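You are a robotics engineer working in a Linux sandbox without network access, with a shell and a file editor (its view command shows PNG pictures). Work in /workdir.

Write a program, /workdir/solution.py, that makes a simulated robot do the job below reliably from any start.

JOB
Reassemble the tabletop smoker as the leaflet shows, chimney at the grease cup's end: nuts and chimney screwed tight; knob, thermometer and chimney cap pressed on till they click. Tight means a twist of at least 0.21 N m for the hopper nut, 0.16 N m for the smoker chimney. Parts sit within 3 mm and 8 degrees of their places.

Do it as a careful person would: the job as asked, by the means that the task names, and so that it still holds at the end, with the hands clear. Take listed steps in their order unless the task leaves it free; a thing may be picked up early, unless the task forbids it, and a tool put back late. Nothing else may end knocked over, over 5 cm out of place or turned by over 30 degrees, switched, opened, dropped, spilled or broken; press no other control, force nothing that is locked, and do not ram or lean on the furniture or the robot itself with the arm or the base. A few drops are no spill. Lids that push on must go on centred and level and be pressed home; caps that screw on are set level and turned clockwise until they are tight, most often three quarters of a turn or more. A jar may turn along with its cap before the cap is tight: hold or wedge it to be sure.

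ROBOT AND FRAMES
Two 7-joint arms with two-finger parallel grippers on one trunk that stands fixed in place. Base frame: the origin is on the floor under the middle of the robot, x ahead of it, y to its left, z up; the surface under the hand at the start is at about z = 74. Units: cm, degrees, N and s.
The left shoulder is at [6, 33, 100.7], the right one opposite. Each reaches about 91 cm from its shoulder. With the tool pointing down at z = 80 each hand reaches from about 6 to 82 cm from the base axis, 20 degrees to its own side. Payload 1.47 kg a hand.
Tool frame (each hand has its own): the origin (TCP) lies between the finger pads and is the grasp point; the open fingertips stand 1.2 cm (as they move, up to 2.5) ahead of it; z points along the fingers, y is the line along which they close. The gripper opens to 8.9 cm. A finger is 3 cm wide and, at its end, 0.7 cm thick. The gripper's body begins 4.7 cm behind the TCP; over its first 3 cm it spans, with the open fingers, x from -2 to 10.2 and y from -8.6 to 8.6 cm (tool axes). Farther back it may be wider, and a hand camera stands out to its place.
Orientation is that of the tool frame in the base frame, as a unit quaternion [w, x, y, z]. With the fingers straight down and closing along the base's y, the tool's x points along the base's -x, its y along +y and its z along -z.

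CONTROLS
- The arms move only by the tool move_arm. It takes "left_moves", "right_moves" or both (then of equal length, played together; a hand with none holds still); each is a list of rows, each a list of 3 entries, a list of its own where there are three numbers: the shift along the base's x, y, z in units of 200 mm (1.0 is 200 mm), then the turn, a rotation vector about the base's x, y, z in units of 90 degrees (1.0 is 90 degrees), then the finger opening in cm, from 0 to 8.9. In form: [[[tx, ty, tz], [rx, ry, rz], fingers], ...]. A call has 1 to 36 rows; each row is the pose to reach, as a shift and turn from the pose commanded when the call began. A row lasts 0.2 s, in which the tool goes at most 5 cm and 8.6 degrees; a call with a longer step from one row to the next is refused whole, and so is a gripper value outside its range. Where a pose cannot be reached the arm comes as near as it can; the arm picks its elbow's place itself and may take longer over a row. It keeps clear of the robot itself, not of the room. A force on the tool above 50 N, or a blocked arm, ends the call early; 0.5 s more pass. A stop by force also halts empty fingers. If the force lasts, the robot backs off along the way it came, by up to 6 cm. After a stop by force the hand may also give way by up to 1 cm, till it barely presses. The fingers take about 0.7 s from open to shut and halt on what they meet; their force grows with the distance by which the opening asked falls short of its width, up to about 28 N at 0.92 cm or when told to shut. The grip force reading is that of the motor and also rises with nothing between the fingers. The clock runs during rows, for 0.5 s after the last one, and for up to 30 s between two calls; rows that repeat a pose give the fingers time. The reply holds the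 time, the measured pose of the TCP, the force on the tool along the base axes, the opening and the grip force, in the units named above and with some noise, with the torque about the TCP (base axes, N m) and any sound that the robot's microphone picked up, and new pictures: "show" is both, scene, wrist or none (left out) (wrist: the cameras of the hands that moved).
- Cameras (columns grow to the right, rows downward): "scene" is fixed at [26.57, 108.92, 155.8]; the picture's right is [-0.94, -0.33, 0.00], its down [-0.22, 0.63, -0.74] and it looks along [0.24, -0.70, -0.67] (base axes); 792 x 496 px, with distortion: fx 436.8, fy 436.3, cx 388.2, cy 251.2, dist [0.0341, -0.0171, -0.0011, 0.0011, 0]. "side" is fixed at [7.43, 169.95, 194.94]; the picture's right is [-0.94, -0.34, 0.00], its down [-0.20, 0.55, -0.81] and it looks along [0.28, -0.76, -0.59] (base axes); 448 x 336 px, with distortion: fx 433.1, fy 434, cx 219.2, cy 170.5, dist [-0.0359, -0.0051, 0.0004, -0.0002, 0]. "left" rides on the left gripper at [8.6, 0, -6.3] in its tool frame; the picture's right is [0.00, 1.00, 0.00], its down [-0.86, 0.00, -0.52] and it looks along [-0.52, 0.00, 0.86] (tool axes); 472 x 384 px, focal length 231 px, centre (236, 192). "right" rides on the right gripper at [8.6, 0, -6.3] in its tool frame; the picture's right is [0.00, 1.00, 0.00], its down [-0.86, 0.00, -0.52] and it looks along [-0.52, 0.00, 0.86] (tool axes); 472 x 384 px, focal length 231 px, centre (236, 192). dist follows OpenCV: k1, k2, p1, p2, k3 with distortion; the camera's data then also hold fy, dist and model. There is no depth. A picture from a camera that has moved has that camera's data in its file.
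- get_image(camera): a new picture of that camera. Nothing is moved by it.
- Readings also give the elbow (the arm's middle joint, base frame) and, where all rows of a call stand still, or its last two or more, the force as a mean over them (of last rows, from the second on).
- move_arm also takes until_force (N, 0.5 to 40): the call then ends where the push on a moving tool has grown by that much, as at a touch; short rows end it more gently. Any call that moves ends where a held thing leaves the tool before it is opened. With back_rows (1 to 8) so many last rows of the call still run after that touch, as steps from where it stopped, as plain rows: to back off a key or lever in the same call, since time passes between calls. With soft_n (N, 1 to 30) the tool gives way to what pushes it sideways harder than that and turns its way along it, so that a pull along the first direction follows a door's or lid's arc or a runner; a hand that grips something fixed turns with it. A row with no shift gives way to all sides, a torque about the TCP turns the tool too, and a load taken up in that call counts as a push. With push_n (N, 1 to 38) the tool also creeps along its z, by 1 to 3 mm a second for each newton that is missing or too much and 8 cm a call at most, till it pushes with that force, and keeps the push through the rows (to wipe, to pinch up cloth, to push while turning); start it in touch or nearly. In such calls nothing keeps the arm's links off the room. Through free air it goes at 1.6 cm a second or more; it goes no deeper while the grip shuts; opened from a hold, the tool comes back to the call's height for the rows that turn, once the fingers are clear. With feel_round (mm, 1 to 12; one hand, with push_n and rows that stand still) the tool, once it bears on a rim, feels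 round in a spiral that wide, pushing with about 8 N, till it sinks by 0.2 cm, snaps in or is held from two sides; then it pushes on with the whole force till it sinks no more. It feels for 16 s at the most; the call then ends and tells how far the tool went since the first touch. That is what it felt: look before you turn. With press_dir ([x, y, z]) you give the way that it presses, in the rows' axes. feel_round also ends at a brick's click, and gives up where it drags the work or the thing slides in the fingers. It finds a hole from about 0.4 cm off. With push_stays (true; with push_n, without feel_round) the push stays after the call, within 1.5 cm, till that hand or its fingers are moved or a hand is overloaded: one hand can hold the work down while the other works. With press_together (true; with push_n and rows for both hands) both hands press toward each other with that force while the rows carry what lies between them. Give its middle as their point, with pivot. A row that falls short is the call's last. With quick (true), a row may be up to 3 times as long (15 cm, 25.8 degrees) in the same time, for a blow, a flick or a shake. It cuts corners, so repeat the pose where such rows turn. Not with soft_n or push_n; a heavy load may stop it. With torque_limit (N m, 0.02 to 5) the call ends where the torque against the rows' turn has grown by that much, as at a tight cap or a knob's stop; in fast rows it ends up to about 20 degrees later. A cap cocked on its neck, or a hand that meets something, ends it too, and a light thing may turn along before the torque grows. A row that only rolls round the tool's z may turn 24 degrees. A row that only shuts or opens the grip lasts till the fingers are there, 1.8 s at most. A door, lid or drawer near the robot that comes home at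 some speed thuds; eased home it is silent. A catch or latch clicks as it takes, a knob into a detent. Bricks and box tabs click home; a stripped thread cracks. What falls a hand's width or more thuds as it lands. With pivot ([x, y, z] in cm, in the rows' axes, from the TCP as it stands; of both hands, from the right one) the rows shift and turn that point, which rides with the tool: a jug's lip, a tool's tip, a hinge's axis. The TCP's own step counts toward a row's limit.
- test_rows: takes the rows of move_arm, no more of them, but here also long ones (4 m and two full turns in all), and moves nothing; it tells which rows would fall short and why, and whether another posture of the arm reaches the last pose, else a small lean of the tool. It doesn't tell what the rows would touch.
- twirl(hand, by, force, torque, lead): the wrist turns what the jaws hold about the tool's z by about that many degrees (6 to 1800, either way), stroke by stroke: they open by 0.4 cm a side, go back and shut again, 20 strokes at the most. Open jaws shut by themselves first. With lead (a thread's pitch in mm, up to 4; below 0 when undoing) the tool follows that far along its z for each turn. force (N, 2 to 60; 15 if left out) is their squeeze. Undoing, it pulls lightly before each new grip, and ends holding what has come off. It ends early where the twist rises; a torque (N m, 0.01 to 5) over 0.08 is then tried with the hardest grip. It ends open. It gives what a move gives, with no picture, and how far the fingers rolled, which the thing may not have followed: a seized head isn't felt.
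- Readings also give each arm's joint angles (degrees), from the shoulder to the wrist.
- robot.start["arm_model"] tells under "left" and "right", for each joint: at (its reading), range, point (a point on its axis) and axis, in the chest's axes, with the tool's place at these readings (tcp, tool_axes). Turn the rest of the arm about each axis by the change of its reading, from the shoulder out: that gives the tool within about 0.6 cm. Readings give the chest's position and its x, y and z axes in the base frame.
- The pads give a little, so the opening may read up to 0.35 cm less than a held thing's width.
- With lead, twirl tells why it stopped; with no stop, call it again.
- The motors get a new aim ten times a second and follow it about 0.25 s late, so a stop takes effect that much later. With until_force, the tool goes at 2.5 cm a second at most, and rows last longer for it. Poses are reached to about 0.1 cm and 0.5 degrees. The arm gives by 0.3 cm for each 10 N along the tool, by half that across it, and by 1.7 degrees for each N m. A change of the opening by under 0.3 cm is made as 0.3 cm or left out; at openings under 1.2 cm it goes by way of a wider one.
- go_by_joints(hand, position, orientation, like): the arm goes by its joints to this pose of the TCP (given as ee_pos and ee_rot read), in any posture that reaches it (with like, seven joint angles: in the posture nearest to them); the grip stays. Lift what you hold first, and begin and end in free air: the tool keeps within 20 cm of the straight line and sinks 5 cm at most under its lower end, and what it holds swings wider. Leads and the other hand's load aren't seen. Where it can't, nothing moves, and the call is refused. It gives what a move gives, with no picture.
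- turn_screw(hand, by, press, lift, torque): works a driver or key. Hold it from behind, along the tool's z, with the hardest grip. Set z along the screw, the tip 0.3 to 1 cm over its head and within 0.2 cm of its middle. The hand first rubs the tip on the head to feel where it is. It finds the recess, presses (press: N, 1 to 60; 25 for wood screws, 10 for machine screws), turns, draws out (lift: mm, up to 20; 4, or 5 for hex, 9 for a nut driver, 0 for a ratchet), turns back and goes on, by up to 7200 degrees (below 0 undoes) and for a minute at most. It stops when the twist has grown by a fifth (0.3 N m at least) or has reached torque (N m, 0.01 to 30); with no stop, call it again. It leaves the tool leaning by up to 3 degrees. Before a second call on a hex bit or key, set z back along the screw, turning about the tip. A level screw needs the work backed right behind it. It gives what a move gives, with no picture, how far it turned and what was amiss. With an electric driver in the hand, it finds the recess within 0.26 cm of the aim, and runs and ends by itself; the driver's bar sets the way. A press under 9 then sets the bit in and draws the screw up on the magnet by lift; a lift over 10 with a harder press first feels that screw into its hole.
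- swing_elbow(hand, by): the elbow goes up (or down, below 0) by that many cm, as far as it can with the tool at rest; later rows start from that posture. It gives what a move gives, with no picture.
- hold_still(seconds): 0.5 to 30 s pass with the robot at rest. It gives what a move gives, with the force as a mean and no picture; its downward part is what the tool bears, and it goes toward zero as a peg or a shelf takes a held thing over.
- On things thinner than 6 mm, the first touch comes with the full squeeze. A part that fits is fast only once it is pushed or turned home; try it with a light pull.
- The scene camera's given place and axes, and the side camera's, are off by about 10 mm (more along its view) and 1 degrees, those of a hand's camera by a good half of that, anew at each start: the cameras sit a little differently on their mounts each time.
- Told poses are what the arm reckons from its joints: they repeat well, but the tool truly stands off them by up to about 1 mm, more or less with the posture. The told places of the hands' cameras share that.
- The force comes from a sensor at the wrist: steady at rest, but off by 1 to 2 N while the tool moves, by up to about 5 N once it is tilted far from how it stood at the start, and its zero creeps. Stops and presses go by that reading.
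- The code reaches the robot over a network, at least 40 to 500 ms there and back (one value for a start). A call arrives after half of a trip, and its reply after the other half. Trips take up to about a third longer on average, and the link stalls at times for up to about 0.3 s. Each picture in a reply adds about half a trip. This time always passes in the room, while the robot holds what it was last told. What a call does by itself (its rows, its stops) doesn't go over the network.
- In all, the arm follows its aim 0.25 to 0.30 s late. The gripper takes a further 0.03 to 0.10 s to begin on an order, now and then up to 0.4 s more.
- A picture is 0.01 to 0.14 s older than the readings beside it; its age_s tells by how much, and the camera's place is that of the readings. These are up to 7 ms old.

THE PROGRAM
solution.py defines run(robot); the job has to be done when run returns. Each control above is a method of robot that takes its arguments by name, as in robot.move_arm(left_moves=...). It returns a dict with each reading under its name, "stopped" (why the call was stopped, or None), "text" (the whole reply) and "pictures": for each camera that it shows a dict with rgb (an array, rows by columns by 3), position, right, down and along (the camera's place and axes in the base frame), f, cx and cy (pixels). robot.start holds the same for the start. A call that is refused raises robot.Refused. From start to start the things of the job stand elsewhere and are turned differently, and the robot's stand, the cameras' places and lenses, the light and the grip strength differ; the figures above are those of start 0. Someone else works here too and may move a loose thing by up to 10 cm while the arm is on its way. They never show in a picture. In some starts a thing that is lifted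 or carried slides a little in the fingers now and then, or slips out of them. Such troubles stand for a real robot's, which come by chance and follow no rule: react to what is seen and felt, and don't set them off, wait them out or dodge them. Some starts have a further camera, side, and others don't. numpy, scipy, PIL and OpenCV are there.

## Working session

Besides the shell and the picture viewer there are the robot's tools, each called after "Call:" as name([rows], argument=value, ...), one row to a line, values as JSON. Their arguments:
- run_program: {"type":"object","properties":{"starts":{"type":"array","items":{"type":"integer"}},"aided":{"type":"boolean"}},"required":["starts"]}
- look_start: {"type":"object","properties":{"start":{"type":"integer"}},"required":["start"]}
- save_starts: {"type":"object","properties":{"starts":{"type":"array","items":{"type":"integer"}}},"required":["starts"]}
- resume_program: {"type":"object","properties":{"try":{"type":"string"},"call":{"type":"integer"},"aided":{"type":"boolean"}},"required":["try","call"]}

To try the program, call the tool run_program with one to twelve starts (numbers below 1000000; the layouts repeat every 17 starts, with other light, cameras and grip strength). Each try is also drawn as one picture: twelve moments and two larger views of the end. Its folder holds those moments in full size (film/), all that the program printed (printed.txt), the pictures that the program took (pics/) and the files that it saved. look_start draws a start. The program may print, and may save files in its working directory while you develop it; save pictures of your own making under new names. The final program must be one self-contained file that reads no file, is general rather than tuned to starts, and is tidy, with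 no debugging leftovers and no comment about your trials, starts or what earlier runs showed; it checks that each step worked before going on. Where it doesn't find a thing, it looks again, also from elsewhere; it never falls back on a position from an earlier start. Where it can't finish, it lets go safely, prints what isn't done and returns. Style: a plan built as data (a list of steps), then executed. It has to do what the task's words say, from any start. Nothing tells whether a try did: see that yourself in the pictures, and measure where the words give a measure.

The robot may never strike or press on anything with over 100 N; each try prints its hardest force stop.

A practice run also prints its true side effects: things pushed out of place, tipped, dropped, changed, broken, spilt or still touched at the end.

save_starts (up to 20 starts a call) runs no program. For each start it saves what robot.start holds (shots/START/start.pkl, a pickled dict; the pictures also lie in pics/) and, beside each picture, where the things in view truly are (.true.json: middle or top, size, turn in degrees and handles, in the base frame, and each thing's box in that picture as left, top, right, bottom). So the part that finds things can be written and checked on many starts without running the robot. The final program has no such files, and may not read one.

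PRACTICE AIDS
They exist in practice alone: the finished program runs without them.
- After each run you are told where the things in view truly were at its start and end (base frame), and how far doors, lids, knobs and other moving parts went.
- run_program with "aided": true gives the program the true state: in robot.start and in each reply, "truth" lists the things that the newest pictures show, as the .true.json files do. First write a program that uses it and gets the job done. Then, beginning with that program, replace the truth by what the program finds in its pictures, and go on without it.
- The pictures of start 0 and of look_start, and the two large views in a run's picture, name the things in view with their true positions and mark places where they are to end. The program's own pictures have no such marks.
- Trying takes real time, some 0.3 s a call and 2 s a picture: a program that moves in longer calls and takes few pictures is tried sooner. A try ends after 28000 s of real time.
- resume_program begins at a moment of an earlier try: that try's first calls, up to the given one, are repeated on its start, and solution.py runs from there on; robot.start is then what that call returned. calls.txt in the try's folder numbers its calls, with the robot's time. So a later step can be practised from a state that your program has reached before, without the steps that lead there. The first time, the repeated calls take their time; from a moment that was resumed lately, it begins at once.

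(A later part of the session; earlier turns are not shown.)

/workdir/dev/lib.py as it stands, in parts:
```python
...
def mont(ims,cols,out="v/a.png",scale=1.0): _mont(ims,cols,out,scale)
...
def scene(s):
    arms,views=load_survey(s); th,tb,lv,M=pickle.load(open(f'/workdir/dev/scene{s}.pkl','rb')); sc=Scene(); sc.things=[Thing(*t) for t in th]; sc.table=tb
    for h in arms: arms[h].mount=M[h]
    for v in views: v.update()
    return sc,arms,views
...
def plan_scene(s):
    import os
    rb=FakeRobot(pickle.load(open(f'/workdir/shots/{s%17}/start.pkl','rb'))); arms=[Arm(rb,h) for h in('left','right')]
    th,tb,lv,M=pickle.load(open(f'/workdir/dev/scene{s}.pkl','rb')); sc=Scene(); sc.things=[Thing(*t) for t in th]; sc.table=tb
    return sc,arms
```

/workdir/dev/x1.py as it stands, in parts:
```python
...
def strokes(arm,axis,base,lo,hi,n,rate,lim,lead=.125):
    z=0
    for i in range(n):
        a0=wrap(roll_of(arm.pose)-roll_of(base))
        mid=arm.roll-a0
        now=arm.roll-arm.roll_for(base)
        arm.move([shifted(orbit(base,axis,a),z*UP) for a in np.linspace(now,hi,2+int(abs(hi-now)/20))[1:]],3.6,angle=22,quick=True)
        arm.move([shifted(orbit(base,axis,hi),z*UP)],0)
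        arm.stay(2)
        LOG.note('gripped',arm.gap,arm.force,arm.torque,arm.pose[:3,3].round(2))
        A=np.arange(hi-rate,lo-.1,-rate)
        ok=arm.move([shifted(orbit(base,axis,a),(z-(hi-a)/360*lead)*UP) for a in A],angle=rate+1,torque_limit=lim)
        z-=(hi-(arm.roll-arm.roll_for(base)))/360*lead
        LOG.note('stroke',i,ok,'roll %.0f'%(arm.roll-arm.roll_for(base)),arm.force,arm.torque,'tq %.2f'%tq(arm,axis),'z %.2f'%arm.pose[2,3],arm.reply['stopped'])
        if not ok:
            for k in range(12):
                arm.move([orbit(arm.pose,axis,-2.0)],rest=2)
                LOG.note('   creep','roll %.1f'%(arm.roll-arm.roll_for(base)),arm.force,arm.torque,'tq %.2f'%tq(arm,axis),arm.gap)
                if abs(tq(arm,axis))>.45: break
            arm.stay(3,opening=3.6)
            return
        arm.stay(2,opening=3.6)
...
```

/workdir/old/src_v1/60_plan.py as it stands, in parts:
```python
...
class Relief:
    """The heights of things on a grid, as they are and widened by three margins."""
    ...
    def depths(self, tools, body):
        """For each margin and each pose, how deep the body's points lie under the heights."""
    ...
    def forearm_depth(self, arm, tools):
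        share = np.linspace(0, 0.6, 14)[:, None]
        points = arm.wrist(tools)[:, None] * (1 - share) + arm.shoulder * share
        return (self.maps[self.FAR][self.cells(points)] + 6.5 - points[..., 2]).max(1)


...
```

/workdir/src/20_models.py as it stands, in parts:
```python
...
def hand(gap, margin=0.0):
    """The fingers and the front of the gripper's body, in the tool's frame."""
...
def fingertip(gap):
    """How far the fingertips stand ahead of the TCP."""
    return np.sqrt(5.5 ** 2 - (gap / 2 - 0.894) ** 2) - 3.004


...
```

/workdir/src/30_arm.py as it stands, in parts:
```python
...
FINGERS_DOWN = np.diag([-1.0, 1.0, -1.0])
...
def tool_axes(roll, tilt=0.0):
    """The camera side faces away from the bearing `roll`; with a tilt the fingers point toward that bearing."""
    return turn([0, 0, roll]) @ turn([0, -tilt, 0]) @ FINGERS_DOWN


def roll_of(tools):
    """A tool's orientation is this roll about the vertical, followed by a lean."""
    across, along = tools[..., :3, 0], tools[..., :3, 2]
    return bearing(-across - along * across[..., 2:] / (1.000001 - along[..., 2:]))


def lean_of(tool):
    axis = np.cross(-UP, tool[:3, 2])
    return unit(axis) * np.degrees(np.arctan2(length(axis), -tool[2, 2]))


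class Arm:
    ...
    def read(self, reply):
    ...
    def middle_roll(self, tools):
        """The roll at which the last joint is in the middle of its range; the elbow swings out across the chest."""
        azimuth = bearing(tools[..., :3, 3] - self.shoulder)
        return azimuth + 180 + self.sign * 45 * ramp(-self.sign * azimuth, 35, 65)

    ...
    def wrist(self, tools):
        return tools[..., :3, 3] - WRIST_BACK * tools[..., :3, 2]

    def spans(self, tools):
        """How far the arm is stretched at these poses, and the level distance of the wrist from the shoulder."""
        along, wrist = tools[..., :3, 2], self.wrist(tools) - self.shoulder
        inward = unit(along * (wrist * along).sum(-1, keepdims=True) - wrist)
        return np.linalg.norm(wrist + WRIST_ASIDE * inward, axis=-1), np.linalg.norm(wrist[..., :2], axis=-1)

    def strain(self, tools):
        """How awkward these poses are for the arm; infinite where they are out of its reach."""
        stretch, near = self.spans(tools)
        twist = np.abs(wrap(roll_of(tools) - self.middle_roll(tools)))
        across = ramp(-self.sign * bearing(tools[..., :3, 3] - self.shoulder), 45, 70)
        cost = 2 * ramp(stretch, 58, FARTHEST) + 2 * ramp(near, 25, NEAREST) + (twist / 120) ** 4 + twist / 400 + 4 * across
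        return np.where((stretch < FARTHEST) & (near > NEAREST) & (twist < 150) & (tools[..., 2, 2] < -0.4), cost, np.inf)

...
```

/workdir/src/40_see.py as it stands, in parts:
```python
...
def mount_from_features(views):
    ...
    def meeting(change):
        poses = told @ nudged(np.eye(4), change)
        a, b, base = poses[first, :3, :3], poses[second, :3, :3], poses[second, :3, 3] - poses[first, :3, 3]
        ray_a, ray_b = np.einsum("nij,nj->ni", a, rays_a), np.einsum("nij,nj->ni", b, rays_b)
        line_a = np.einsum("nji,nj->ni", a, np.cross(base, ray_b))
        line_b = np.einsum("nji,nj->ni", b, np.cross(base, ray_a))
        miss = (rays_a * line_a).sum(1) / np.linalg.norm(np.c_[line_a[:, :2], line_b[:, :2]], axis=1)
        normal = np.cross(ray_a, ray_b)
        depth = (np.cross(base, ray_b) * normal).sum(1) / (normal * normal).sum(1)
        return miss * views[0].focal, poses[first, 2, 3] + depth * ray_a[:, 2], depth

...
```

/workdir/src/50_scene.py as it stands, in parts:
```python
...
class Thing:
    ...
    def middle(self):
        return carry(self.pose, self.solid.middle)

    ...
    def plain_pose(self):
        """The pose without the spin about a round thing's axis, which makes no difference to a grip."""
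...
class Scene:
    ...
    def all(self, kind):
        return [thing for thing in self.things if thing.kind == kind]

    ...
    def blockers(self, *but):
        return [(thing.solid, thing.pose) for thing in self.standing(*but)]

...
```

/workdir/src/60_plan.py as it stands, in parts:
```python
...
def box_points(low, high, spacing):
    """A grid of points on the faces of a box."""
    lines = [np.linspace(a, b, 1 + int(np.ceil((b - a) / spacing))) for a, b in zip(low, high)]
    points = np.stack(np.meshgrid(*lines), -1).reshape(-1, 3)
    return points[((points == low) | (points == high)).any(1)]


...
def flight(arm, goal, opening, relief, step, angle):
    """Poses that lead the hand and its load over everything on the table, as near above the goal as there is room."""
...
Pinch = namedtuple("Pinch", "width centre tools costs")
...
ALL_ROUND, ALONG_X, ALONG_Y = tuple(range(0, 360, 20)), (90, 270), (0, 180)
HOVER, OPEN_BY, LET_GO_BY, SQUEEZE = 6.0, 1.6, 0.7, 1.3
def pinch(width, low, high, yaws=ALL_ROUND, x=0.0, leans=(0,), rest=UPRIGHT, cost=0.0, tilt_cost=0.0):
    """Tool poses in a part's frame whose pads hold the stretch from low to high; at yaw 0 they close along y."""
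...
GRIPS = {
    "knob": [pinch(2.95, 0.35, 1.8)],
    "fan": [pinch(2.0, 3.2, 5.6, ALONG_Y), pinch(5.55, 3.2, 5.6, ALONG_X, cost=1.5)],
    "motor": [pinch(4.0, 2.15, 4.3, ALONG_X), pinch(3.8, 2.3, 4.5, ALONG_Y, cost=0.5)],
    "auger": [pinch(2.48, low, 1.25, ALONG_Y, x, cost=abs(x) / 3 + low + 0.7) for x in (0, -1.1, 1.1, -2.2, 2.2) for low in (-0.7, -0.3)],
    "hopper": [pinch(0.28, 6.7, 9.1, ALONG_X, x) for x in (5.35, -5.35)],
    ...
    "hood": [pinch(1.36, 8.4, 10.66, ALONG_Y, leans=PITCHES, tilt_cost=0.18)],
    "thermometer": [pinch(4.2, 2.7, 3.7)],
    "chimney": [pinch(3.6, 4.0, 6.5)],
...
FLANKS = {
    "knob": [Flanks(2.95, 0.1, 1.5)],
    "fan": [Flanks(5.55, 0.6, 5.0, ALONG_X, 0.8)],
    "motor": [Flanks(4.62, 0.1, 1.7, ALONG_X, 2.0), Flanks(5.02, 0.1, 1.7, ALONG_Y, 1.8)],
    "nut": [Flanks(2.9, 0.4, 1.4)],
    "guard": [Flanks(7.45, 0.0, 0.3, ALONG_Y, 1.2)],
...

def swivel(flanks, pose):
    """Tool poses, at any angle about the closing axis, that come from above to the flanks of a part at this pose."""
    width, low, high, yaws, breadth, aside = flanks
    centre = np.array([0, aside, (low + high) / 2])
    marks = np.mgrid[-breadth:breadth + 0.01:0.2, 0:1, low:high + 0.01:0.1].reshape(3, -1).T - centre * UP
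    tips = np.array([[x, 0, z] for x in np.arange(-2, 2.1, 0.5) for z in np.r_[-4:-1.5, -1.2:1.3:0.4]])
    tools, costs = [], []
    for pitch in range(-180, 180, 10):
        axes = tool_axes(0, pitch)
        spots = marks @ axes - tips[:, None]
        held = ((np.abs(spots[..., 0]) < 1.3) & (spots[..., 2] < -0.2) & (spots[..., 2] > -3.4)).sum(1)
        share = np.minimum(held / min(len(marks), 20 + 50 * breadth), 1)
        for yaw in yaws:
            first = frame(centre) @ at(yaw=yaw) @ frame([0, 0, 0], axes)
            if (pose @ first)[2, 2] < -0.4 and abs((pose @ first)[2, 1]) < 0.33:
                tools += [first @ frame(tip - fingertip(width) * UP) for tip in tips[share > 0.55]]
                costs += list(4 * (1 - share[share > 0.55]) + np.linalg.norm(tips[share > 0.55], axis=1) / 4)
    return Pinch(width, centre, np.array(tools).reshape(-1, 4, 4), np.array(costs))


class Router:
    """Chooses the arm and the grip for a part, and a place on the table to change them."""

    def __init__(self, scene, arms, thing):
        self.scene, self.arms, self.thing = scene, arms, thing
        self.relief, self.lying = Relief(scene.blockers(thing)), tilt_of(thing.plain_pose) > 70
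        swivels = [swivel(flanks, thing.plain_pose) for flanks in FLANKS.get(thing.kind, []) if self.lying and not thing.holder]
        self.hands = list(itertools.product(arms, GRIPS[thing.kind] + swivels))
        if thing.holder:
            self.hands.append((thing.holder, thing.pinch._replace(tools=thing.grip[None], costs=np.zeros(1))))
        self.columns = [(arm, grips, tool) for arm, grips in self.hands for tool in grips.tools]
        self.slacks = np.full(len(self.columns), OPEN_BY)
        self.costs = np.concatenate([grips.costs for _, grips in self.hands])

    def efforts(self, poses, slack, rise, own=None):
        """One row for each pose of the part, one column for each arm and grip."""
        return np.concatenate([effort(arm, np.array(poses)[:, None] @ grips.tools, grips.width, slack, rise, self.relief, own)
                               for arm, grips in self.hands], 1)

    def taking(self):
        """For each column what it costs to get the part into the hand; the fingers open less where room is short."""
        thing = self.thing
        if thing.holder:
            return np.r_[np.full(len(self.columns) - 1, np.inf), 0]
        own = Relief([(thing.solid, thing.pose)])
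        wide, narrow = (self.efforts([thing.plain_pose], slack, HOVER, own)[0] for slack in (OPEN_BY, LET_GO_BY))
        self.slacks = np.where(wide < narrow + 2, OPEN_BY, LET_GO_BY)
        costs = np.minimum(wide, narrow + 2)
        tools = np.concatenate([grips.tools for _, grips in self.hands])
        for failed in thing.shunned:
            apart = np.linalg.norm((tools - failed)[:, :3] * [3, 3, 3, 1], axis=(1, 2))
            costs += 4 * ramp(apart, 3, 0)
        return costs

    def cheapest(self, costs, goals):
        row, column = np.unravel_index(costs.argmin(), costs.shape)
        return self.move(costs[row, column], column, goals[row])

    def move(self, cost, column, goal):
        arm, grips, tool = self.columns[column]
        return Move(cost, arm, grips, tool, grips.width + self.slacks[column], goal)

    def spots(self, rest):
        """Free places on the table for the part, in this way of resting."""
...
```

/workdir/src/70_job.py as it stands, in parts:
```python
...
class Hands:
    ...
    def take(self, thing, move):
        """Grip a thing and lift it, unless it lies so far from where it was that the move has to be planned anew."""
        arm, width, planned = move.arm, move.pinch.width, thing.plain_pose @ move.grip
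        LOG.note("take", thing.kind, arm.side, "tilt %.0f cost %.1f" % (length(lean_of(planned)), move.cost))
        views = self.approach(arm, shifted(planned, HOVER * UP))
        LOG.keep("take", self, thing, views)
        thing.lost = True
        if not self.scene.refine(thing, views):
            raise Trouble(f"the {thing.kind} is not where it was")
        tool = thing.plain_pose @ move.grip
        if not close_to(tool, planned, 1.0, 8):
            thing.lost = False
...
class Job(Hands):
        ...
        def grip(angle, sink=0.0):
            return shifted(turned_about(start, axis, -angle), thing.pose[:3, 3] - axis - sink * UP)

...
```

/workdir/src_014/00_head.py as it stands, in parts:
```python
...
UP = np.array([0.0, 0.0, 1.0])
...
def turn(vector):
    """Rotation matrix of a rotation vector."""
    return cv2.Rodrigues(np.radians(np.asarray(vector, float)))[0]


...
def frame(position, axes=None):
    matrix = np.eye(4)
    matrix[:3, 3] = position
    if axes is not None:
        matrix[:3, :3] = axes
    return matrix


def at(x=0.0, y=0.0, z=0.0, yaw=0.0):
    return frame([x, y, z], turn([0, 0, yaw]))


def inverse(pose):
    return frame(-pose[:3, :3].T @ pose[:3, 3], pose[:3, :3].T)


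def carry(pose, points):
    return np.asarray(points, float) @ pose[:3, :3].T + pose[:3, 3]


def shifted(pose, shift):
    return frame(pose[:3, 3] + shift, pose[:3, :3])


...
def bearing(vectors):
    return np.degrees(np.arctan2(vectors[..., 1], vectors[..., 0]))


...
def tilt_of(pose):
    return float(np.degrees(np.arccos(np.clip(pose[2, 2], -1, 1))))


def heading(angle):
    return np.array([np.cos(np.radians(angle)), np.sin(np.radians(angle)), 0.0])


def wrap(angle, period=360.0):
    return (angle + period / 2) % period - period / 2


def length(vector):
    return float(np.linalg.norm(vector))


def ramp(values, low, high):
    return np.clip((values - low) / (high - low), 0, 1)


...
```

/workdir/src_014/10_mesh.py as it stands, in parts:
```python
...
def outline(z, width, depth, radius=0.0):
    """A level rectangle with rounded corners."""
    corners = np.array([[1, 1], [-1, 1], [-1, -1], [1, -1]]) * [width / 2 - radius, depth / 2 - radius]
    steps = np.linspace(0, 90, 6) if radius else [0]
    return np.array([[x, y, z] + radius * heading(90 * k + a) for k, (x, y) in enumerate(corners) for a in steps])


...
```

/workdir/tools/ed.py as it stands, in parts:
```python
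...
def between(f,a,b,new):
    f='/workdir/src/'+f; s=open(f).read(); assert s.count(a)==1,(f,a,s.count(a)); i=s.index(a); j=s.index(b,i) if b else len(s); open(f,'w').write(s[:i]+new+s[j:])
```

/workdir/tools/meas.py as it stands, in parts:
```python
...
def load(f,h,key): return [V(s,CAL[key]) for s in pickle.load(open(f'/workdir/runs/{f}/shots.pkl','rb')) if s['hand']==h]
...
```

View /workdir/v/a.png

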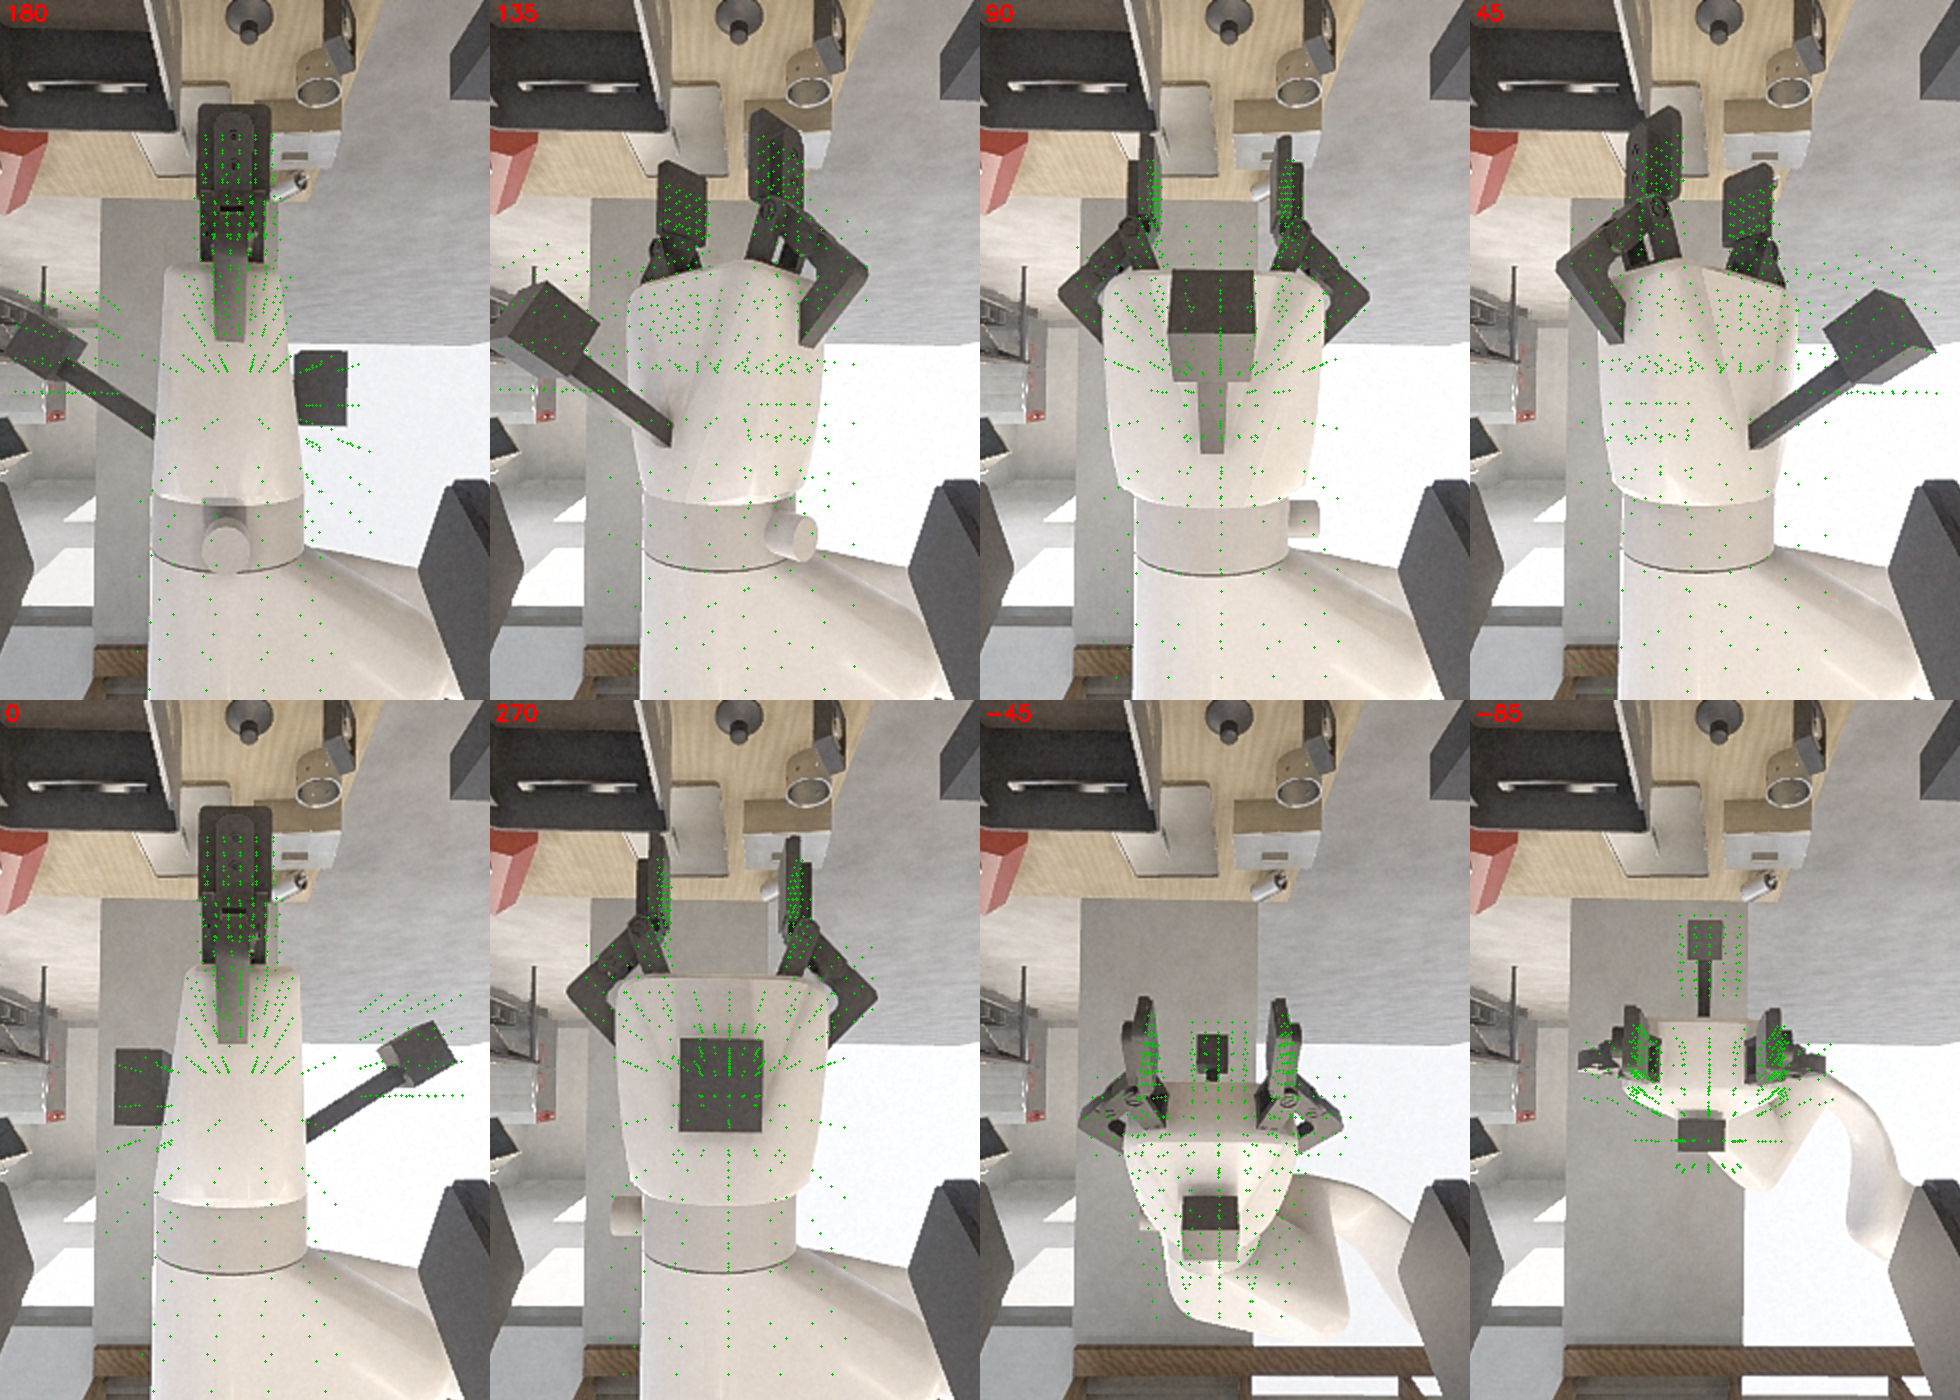

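```bash
cd /workdir && python - <<'EOF'
from tools.ed import *
between('60_plan.py','def hand_points(gap):','def flight(','''def sleeve_points(first, second, spacing):
    """Points on the skin between two rings."""
    steps = np.r_[0, np.cumsum(np.linalg.norm(np.roll(first, -1, 0) - first, axis=1))]
    marks = np.arange(0, steps[-1], spacing)
    ends = [np.stack([np.interp(marks, steps[:-1], values, period=steps[-1]) for values in ring.T], 1) for ring in (first, second)]
    return np.linspace(*ends, 1 + int(np.ceil(length(first[0] - second[0]) / spacing))).reshape(-1, 3)


def finger_points(gap):
    """Points on the outside of the fingers and their links, in the tool's frame."""
    tip, side = fingertip(gap), gap / 2
    knuckle = [0, 3.5, -9.1] + 5.6 * turn([-28 - np.degrees(np.arcsin((side - 0.894) / 5.5)), 0, 0]) @ UP
    half = np.concatenate([
        box_points((-1.5, side + 0.4, tip - 2), (1.5, side + 0.7, tip), 0.75),
        box_points((-1.6, side + 0.4, tip - 3.9), (1.6, side + 1.1, tip - 2), 1.1),
        np.linspace(*[box_points((-1.6, y, z), (1.6, y, z), 1.6) for y, z in ((side + 1.6, tip - 4), knuckle[1:])], 10).reshape(-1, 3)])
    return np.r_[half, half * [1, -1, 1]].astype(np.float32)


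# Points on the gripper's body, the plug at its back, the camera and the wrist.
BODY = np.concatenate([
    box_points((-2, -4.5, -4.7), (2, 4.5, -4.7), 1.4),
    sleeve_points(outline(-4.7, 4.8, 10.8, 1.5), outline(-10, 6.2, 10.7, 2.1), 1.2),
    sleeve_points(outline(-11, 6.5, 10.5, 2.4), outline(-15, 7.6, 9.4, 3.7), 1.4),
    sleeve_points(outline(-16.5, 7.8, 10.6, 3.8), outline(-23, 8.4, 10.6, 4.1), 2.2),
    box_points((-5.6, -1.8, -11.8), (-3.3, 1.8, -8.1), 1.25),
    box_points((7, -1.4, -9), (10.4, 1.4, -4.9), 1.4)]).astype(np.float32)


def hand_points(gap):
    return np.r_[finger_points(gap), BODY]


def effort(arm, tools, width, slack, rise, relief, own=None):
    """How hard it is to come down from `rise` to each pose, with the fingers wider by `slack`, and to close them to
    `width`; `own` is the relief of the part to be gripped."""
    tilts = np.degrees(np.arccos(np.clip(-tools[..., 2, 2], -1, 1)))
    cost = np.maximum(arm.strain(tools), arm.strain(tools + frame(rise * UP) - np.eye(4)))
    cost += tilts / 20 + 0.25 * (tilts > 6) + 0.3 * arm.parked
    within, tip = np.isfinite(cost), fingertip(width)
    tools = tools[within]
    pad = box_points((-1.5, width / 2 + 0.1, tip), (1.5, width / 2 + 0.6, tip), 0.5)
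    fingers = relief.depths(tools, np.r_[finger_points(width + slack), pad, pad * [1, -1, 1]].astype(np.float32))
    body = relief.depths(tools, BODY)
    blocked = (fingers[Relief.EXACT] > -0.1) | (body[Relief.CLOSE] > -0.1) | (relief.forearm_depth(arm, tools) > 0)
    if own:
        blocked |= own.depths(tools, hand_points(width + slack))[Relief.EXACT] > 0
    cost[within] += np.where(blocked, np.inf, 3 * ramp(fingers[Relief.CLOSE], -0.2, 0.3)
                             + ramp(fingers[Relief.NEAR], -0.2, 0.5) + 4 * ramp(body[Relief.NEAR], -1.5, 0.5))
    return cost


''')
EOF
cat > dev/t.py <<'EOF'
from dev.lib import *
import sys
import dev.lib as L
print(len(BODY),len(finger_points(3)))
for step in (20,10):
  g=pinch(4.2,2.7,3.7,range(0,360,step))
  for s in (37,50,36,42,45,46,34):
    sc,arms=plan_scene(s); th=sc.all('thermometer')[0]; L.GRIPS['thermometer']=[g]; R=Router(sc,arms,th); c=R.taking()
    print(step,s,th.middle.round(1),np.isfinite(c).sum())
    for k in np.argsort(c)[:3]:
        if not np.isfinite(c[k]): break
        arm,_,tool=R.columns[k]; T=th.plain_pose@tool
        d=R.relief.depths(T[None],BODY)[:,0]
        print('   ',arm.side,'cost %.1f'%c[k],'lean %.0f'%length(lean_of(T)),'points to %.0f'%bearing(T[:3,2]),'roll %.0f'%roll_of(T),'stretch %.1f'%arm.spans(T)[0],'%.1f'%arm.spans(shifted(T,6*UP))[0],d.round(1),R.slacks[k])
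out=pickle.load(open('runs/016_start0/hand.pkl','rb')); ims=[]
for tag,rgb,told,f,c,tool,gap in out[:4]:
    im=cv2.resize((255*(rgb[...,::-1]/255.)**.7).astype(np.uint8),None,fx=2,fy=2,interpolation=cv2.INTER_CUBIC)
    P=carry(inverse(told)@tool,hand_points(gap)); uv=(P[:,:2]/P[:,2:]*f+c+.5)*2+[-8,-22]
    for p in uv: cv2.circle(im,tuple(p.astype(int).tolist()),1,(0,200,0),-1)
    im=im[60:640,230:720].copy(); cv2.putText(im,str(tag),(5,20),0,.7,(0,0,255),2); ims.append(im)
mont(ims,4)
EOF
python -m dev.t
```

```text
430 188
20 37 [82.9  7.2 75.9] 0
20 50 [84.  -5.2 76. ] 0
20 36 [81.  18.7 76. ] 0
20 42 [75.1 14.4 76. ] 0
20 45 [77.9  4.5 76. ] 21
    left cost 6.9 lean 14 points to -20 roll 160 stretch 63.8 64.1 [-9.1 -0.8  1.6  1.6] 1.6
    left cost 6.9 lean 30 points to -80 roll 100 stretch 64.1 64.2 [-8.4 -8.4 -8.4  3.8] 0.7
    left cost 6.9 lean 35 points to -80 roll 100 stretch 63.4 63.5 [-8. -8. -8.  5.] 0.7
20 46 [86.3 -8.6 76. ] 2
    right cost 6.2 lean 35 points to -0 roll 180 stretch 64.0 63.8 [-1.9 -0.7 -0.6  5.6] 1.6
    right cost 8.0 lean 35 points to 20 roll -160 stretch 63.4 63.2 [-0.6 -0.6  0.2  0.2] 1.6
20 34 [78.5 11.6 76. ] 28
    left cost 2.6 lean 14 points to -40 roll 140 stretch 62.5 62.9 [-9.3 -9.3 -7.4  1.6] 1.6
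    left cost 4.0 lean 14 points to -60 roll 120 stretch 63.7 64.1 [-9.3 -9.3 -9.3  1.9] 1.6
    left cost 4.7 lean 25 points to -80 roll 100 stretch 63.9 64.2 [-8.7 -8.7 -8.7 -6.8] 1.6
10 37 [82.9  7.2 75.9] 0
10 50 [84.  -5.2 76. ] 1
    right cost 9.0 lean 35 points to 50 roll -130 stretch 64.0 63.9 [-4.1 -2.1  1.9  5. ] 1.6
10 36 [81.  18.7 76. ] 0
10 42 [75.1 14.4 76. ] 0
10 45 [77.9  4.5 76. ] 33
    left cost 6.9 lean 14 points to -20 roll 160 stretch 63.8 64.1 [-9.1 -0.8  1.6  1.6] 1.6
    left cost 6.9 lean 30 points to -80 roll 100 stretch 64.1 64.2 [-8.4 -8.4 -8.4  3.8] 0.7
    left cost 6.9 lean 14 points to -30 roll 150 stretch 63.8 64.2 [-9.4 -2.   1.6  2.1] 1.6
10 46 [86.3 -8.6 76. ] 3
    right cost 6.2 lean 35 points to -0 roll 180 stretch 64.0 63.8 [-1.9 -0.7 -0.6  5.6] 1.6
    right cost 8.0 lean 35 points to 10 roll -170 stretch 63.5 63.3 [-0.7 -0.6  0.1  0.2] 1.6
    right cost 8.0 lean 35 points to 20 roll -160 stretch 63.4 63.2 [-0.6 -0.6  0.2  0.2] 1.6
10 34 [78.5 11.6 76. ] 48
    left cost 2.6 lean 14 points to -40 roll 140 stretch 62.5 62.9 [-9.3 -9.3 -7.4  1.6] 1.6
    left cost 3.4 lean 20 points to -50 roll 130 stretch 61.2 61.5 [-8.6 -6.6 -4.5  2.9] 1.6
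    left cost 3.8 lean 14 points to -50 roll 130 stretch 63.1 63.4 [-9.3 -9.3 -9.3  1.6] 1.6
```

View /workdir/v/a.png

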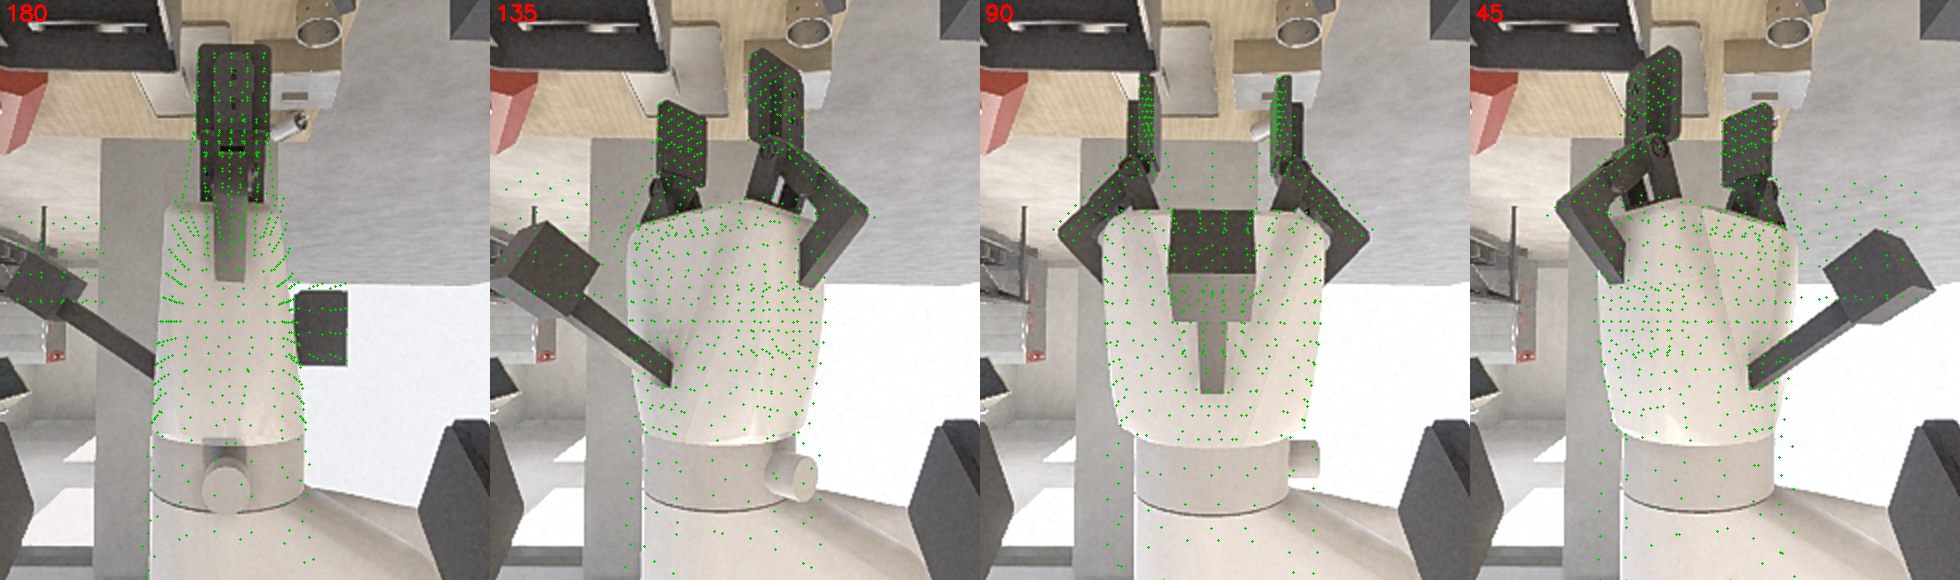

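```bash
cd /workdir && cat > dev/t.py <<'EOF'
from dev.lib import *
import sys
rng=np.random.default_rng(0)
def run(s,maxlean,off,deep,far):
    sc,arms=plan_scene(s); th=sc.all('thermometer')[0]; sm=inverse(sc.all('smoker')[0].pose); P=th.pose[:3,3]+3.25*UP
    H=hand_points(4.9).astype(float); tip=fingertip(4.2)
    def poses(q):
        R=Rotation.from_euler('ZYX',q[:,:3],degrees=True).as_matrix()@FINGERS_DOWN
        T=np.tile(np.eye(4),(len(q),1,1)); T[:,:3,:3]=R; T[:,:3,3]=P-np.einsum('nij,nj->ni',R,np.c_[q[:,3],0*q[:,3],tip-q[:,4]]); return T
    def val(q,arm):
        T=poses(q); W=(sm@T); p=np.einsum('nij,mj->nmi',W[:,:3,:3],H)+W[:,None,:3,3]
        d=np.stack([np.abs(p[...,0])-13.31,np.abs(p[...,1])-9.31,p[...,2]-13.44],-1)
        dist=np.linalg.norm(np.maximum(d,0),axis=-1)+np.minimum(d.max(-1),0)
        c=np.minimum(dist.min(1),p[...,2].min(1))
        st=arm.spans(T)[0]; tw=np.abs(wrap(roll_of(T)-arm.middle_roll(T)))
        return c-10*np.maximum(st-far,0)-np.maximum(tw-150,0)
    best=(-9,)
    lo=np.array([-180,-65,-maxlean,-off,deep]); hi=np.array([180,65,maxlean,off,3])
    for arm in arms:
      for rep in range(2):
        q=rng.uniform(lo,hi,(3000,5))
        for w in (.15,.08,.04,.02,.01,.005):
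            v=val(q,arm); top=q[np.argsort(v)[-15:]]; q=np.r_[top,np.clip(np.repeat(top,40,0)+w*rng.standard_normal((600,5))*[150,60,30,2,2],lo,hi)]
        v=val(q,arm); k=v.argmax()
        if v[k]>best[0]: best=(v[k],arm.side,q[k].round(1),poses(q[k:k+1])[0])
    print(s,maxlean,off,deep,far,'clear %.2f'%best[0],best[1],best[2],'lean %.0f to %.0f'%(length(lean_of(best[3])),bearing(best[3][:3,2])),flush=True)
for s in map(int,sys.argv[1:]):
    for a in ((0,.7,.5,64.3),(0,1.3,.3,64.3),(12,1.3,.3,64.3),(25,1.3,.8,64.3),(0,1.3,.3,64.7)): run(s,*a)
EOF
export OMP_NUM_THREADS=1 OPENBLAS_NUM_THREADS=1; (python -m dev.t 37 36 > /tmp/a.txt 2>&1 & python -m dev.t 42 50 > /tmp/b.txt 2>&1; wait); cat /tmp/a.txt /tmp/b.txt | cut -c1-420
```

```text
37 0 0.7 0.5 64.3 clear 0.27 left [-57.6 -34.8   0.    0.7   2.1] lean 35 to -58
37 0 1.3 0.3 64.3 clear 0.49 left [129.6  29.8   0.   -1.3   0.6] lean 30 to -50
37 12 1.3 0.3 64.3 clear 0.79 left [138.2  36.5  12.   -1.3   1.1] lean 38 to -62
37 25 1.3 0.8 64.3 clear 0.82 left [144.8  39.8  21.3  -1.1   1.1] lean 44 to -67
37 0 1.3 0.3 64.7 clear 0.62 left [130.1  28.2   0.   -1.2   0.8] lean 28 to -50
36 0 0.7 0.5 64.3 clear 0.08 left [137.4  14.3   0.   -0.7   2.3] lean 14 to -43
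36 0 1.3 0.3 64.3 clear 0.34 left [139.1  14.7   0.   -1.3   0.9] lean 15 to -41
36 12 1.3 0.3 64.3 clear 0.45 left [141.9  19.1   8.1  -1.3   0.4] lean 21 to -62
36 25 1.3 0.8 64.3 clear 0.63 left [-138.6   -9.    24.1   -1.3    1.1] lean 26 to -68
36 0 1.3 0.3 64.7 clear 0.47 left [139.2  13.5   0.   -1.3   0.9] lean 14 to -41
42 0 0.7 0.5 64.3 clear 0.75 left [180.    0.8   0.   -0.7   2.4] lean 1 to -0
42 0 1.3 0.3 64.3 clear 1.13 left [-180.     2.2    0.    -1.3    1. ] lean 2 to 0
42 12 1.3 0.3 64.3 clear 1.58 left [180.   -0.6  12.   -1.3   0.5] lean 12 to -93
42 25 1.3 0.8 64.3 clear 1.54 left [-180.    -0.5   16.4   -1.3    0.9] lean 16 to -92
42 0 1.3 0.3 64.7 clear 1.27 left [180.    1.3   0.   -1.3   0.9] lean 1 to -0
50 0 0.7 0.5 64.3 clear 1.16 right [-115.5   61.5    0.    -0.7    3. ] lean 61 to 65
50 0 1.3 0.3 64.3 clear 1.34 right [-118.7   53.4    0.    -1.3    2.8] lean 53 to 61
50 12 1.3 0.3 64.3 clear 1.45 right [-132.9   52.8  -11.8   -1.3    2.2] lean 54 to 62
50 25 1.3 0.8 64.3 clear 1.76 right [-144.5   44.1  -19.7   -1.2    0.8] lean 48 to 63
50 0 1.3 0.3 64.7 clear 1.39 right [-118.3   54.3    0.    -1.3    3. ] lean 54 to 62
```

```bash
cd /workdir && python - <<'EOF'
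from tools.ed import *
sub('60_plan.py','box_points((7, -1.4, -9), (10.4, 1.4, -4.9), 1.4)]).astype(np.float32)','''box_points((7, -1.4, -9), (10.4, 1.4, -5.4), 1.4)]).astype(np.float32)
JITTER = [frame(radius * heading(137.5 * k)) for k, radius in enumerate(np.linspace(0.05, 0.4, 16))]''')
between('60_plan.py','''    pad = box_points((-1.5, width / 2 + 0.1, tip)''','def flight(','''    pad, points = box_points((-1.5, width / 2 + 0.1, tip), (1.5, width / 2 + 0.6, tip), 0.5), hand_points(width + slack)
    rear = points[:, 2] < tip - 4
    fingers = relief.depths(tools, np.r_[points[~rear], pad, pad * [1, -1, 1]].astype(np.float32))
    body = relief.depths(tools, points[rear])
    free = (np.maximum(fingers, body)[Relief.EXACT] < -0.1) & (relief.forearm_depth(arm, tools) < 0)
    if own:
        free[free] = own.depths(tools[free], points)[Relief.EXACT] < 0
    risk, tight = np.zeros(len(tools)), free & (body[Relief.CLOSE] > -0.1)
    for shift in JITTER:
        risk[tight] += (relief.depths(shift @ tools[tight], points[rear])[Relief.EXACT] > 0) / len(JITTER)
        tight &= risk < 0.3
    cost[within] += np.where(free & (risk < 0.3), 3 * ramp(fingers[Relief.CLOSE], -0.2, 0.3) + ramp(fingers[Relief.NEAR], -0.2, 0.5)
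                             + 3 * ramp(body[Relief.NEAR], -1.5, 0.5) + 2 * (body[Relief.CLOSE] > -0.1) + 30 * risk, np.inf)
    return cost


''')
between('60_plan.py','def swivel(','class Router','''def swivel(flanks, pose, step):
    """Tool poses, every `step` degrees about the closing axis, that come from above to the flanks of a part."""
    width, low, high, yaws, breadth, aside = flanks
    centre = np.array([0, aside, (low + high) / 2])
    turns = np.array([at(*centre, yaw) for yaw in (range(0, 360, 2 * step) if yaws is ALL_ROUND else yaws)])
    marks = np.mgrid[-breadth:breadth + 0.01:0.2, 0:1, low:high + 0.01:0.1].reshape(3, -1).T - centre * UP
    tips = np.array([[x, 0, z] for x in np.arange(-2.3, 2.4, 0.575) for z in np.r_[-4:-1.5, -1.2:1.3:0.4]])
    shifts = np.array([frame(tip - fingertip(width) * UP) for tip in tips])
    tools, costs = [], []
    for pitch in range(-180, 180, step):
        spots = marks @ tool_axes(0, pitch) - tips[:, None]
        held = ((np.abs(spots[..., 0]) < 1.35) & (spots[..., 2] < -0.2) & (spots[..., 2] > -3.4)).sum(1)
        share = np.minimum(held / min(len(marks), 20 + 50 * breadth), 1)
        firsts, firm = turns @ frame([0, 0, 0], tool_axes(0, pitch)), share > 0.55
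        firsts = firsts[((pose @ firsts)[:, 2, 2] < -0.4) & (np.abs((pose @ firsts)[:, 2, 1]) < 0.33)]
        tools.append((firsts[:, None] @ shifts[firm]).reshape(-1, 4, 4))
        costs.append(np.tile(4 * (1 - share[firm]) + np.linalg.norm(tips[firm], axis=1) / 4, len(firsts)))
    return Pinch(width, centre, np.concatenate(tools), np.concatenate(costs))


''')
between('60_plan.py','''    def __init__(self, scene, arms, thing):''','    def cheapest(','''    def __init__(self, scene, arms, thing):
        self.scene, self.arms, self.thing = scene, arms, thing
        self.relief, self.lying = Relief(scene.blockers(thing)), tilt_of(thing.plain_pose) > 70
        self.hands, self.slacks, self.taking = [], [], []
        if thing.holder:
            self.add(thing.holder, thing.pinch._replace(tools=thing.grip[None], costs=np.zeros(1)), [0.0], [OPEN_BY])
        else:
            self.own = Relief([(thing.solid, thing.pose)])
        for arm, grips in itertools.product(arms, GRIPS[thing.kind]):
            self.add(arm, grips, *self.reaching(arm, grips))
        for step, count, needed in ((10, 1500, self.lying), (3, 60, True)):
            if needed and not thing.holder and (min(self.taking) > 8 or step == 10):
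                for arm, flanks in itertools.product(arms, FLANKS.get(thing.kind, [])):
                    grips = swivel(flanks, thing.plain_pose, step)
                    costs, slacks = self.reaching(arm, grips)
                    best = np.argsort(costs + grips.costs)[:min(count, np.isfinite(costs).sum())]
                    self.add(arm, grips._replace(tools=grips.tools[best], costs=grips.costs[best]), costs[best], slacks[best])
        self.taking = np.array(self.taking)
        self.columns = [(arm, grips, tool) for arm, grips in self.hands for tool in grips.tools]
        self.costs = np.concatenate([grips.costs for _, grips in self.hands])

    def add(self, arm, grips, costs, slacks):
        """Each arm and grip is a column, with the cost of getting the part into the hand that way."""
        self.hands.append((arm, grips))
        self.taking += list(costs)
        self.slacks += list(slacks)

    def reaching(self, arm, grips):
        """What it costs to take the part with each of these grips, and how much wider the fingers open for it."""
        if self.thing.holder:
            return np.full(len(grips.tools), np.inf), np.full(len(grips.tools), OPEN_BY)
        tools = self.thing.plain_pose @ grips.tools
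        wide, narrow = (effort(arm, tools, grips.width, slack, HOVER, self.relief, self.own) for slack in (OPEN_BY, LET_GO_BY))
        costs = np.minimum(wide, narrow + 2)
        for failed in self.thing.shunned:
            costs += 4 * ramp(np.linalg.norm((grips.tools - failed)[:, :3] * [3, 3, 3, 1], axis=(1, 2)), 3, 0)
        return costs, np.where(wide < narrow + 2, OPEN_BY, LET_GO_BY)

    def efforts(self, poses, slack, rise):
        """One row for each pose of the part, one column for each arm and grip."""
        return np.concatenate([effort(arm, np.array(poses)[:, None] @ grips.tools, grips.width, slack, rise, self.relief)
                               for arm, grips in self.hands], 1)

''')
import re
for f in ('src/60_plan.py','src/70_job.py'):
    s=open(f).read(); open(f,'w').write(s.replace('.taking()','.taking'))
EOF
cat > dev/t.py <<'EOF'
from dev.lib import *
import sys
for s in (37,3,50,36,2,42,8,45,46,34):
    t=time.time(); sc,arms=plan_scene(s); th=sc.all('thermometer')[0]; R=Router(sc,arms,th); c=R.taking+R.costs
    print(s,th.middle.round(1),np.isfinite(c).sum(),'%.1fs'%(time.time()-t))
    for k in np.argsort(c)[:30:10]:
        if not np.isfinite(c[k]): break
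        arm,g,tool=R.columns[k]; T=th.plain_pose@tool
        p=carry(inverse(sc.all('smoker')[0].pose)@T,hand_points(4.2+R.slacks[k]))
        d=np.stack([np.abs(p[...,0])-13.31,np.abs(p[...,1])-9.31,p[...,2]-13.44],-1); dist=np.linalg.norm(np.maximum(d,0),axis=-1)+np.minimum(d.max(-1),0)
        print('   ',arm.side,'cost %.1f'%c[k],'lean %.0f'%length(lean_of(T)),'to %.0f'%bearing(T[:3,2]),'roll %.0f'%roll_of(T),'stretch %.1f'%arm.spans(T)[0],'clear %.2f'%dist.min(),R.slacks[k],(carry(inverse(tool),g.centre)-fingertip(4.2)*UP).round(1))
EOF
python -m dev.t
```

```text
37 [82.9  7.2 75.9] 1 0.2s
    left cost 17.1 lean 30 to -48 roll 132 stretch 64.1 clear 0.29 1.6 [-1.2  0.  -1.2]
3 [82.9  7.2 75.9] 2 0.2s
    left cost 15.3 lean 30 to -48 roll 132 stretch 64.2 clear 0.31 1.6 [-1.2  0.  -1.2]
50 [84.  -5.2 76. ] 39 0.2s
    right cost 7.0 lean 30 to 36 roll -144 stretch 64.2 clear 0.52 1.6 [-0.6  0.  -0.8]
    right cost 9.1 lean 33 to 48 roll -132 stretch 63.9 clear 0.16 1.6 [-0.   0.  -0.8]
    right cost 10.1 lean 36 to 54 roll -126 stretch 64.1 clear 0.41 1.6 [-0.6 -0.  -0.4]
36 [81.  18.7 76. ] 0 0.3s
2 [81.  18.6 76. ] 0 0.3s
42 [75.1 14.4 76. ] 27 0.4s
    left cost 5.6 lean 3 to -0 roll 180 stretch 63.8 clear 0.79 1.6 [-1.2  0.  -1.2]
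    left cost 7.6 lean 3 to 12 roll -168 stretch 63.8 clear 0.53 1.6 [-1.2  0.  -1.2]
    left cost 15.9 lean 6 to -0 roll 180 stretch 62.5 clear 0.31 1.6 [-1.2  0.  -0.4]
8 [75.2 14.3 76. ] 58 0.4s
    left cost 8.1 lean 14 to -0 roll 180 stretch 58.4 clear -1.58 1.6 [-0.3  0.  -0.2]
    left cost 9.8 lean 0 to 0 roll 18 stretch 63.2 clear -3.28 1.6 [-1.1  0.  -0.8]
    left cost 11.7 lean 6 to 36 roll -144 stretch 63.2 clear 0.28 0.7 [-1.1  0.  -0.8]
45 [77.9  4.5 76. ] 20 0.0s
    left cost 5.6 lean 20 to -40 roll 140 stretch 62.0 clear 0.52 1.6 [-0.6 -0.  -0.2]
    left cost 11.3 lean 52 to -80 roll 100 stretch 61.9 clear 0.33 0.7 [-1.2 -0.  -0.4]
46 [86.3 -8.6 76. ] 3 0.0s
    right cost 5.7 lean 35 to -0 roll 180 stretch 64.0 clear 6.89 1.6 [-1.   0.  -0.3]
34 [78.5 11.6 76. ] 31 0.0s
    left cost 2.6 lean 14 to -40 roll 140 stretch 62.5 clear 1.81 1.6 [-0.3  0.  -0.2]
    left cost 6.9 lean 25 to -40 roll 140 stretch 58.9 clear 0.38 1.6 [-0.8 -0.  -0.2]
    left cost 9.3 lean 52 to -80 roll 100 stretch 61.8 clear 0.83 0.7 [-1.2 -0.  -0.4]
```

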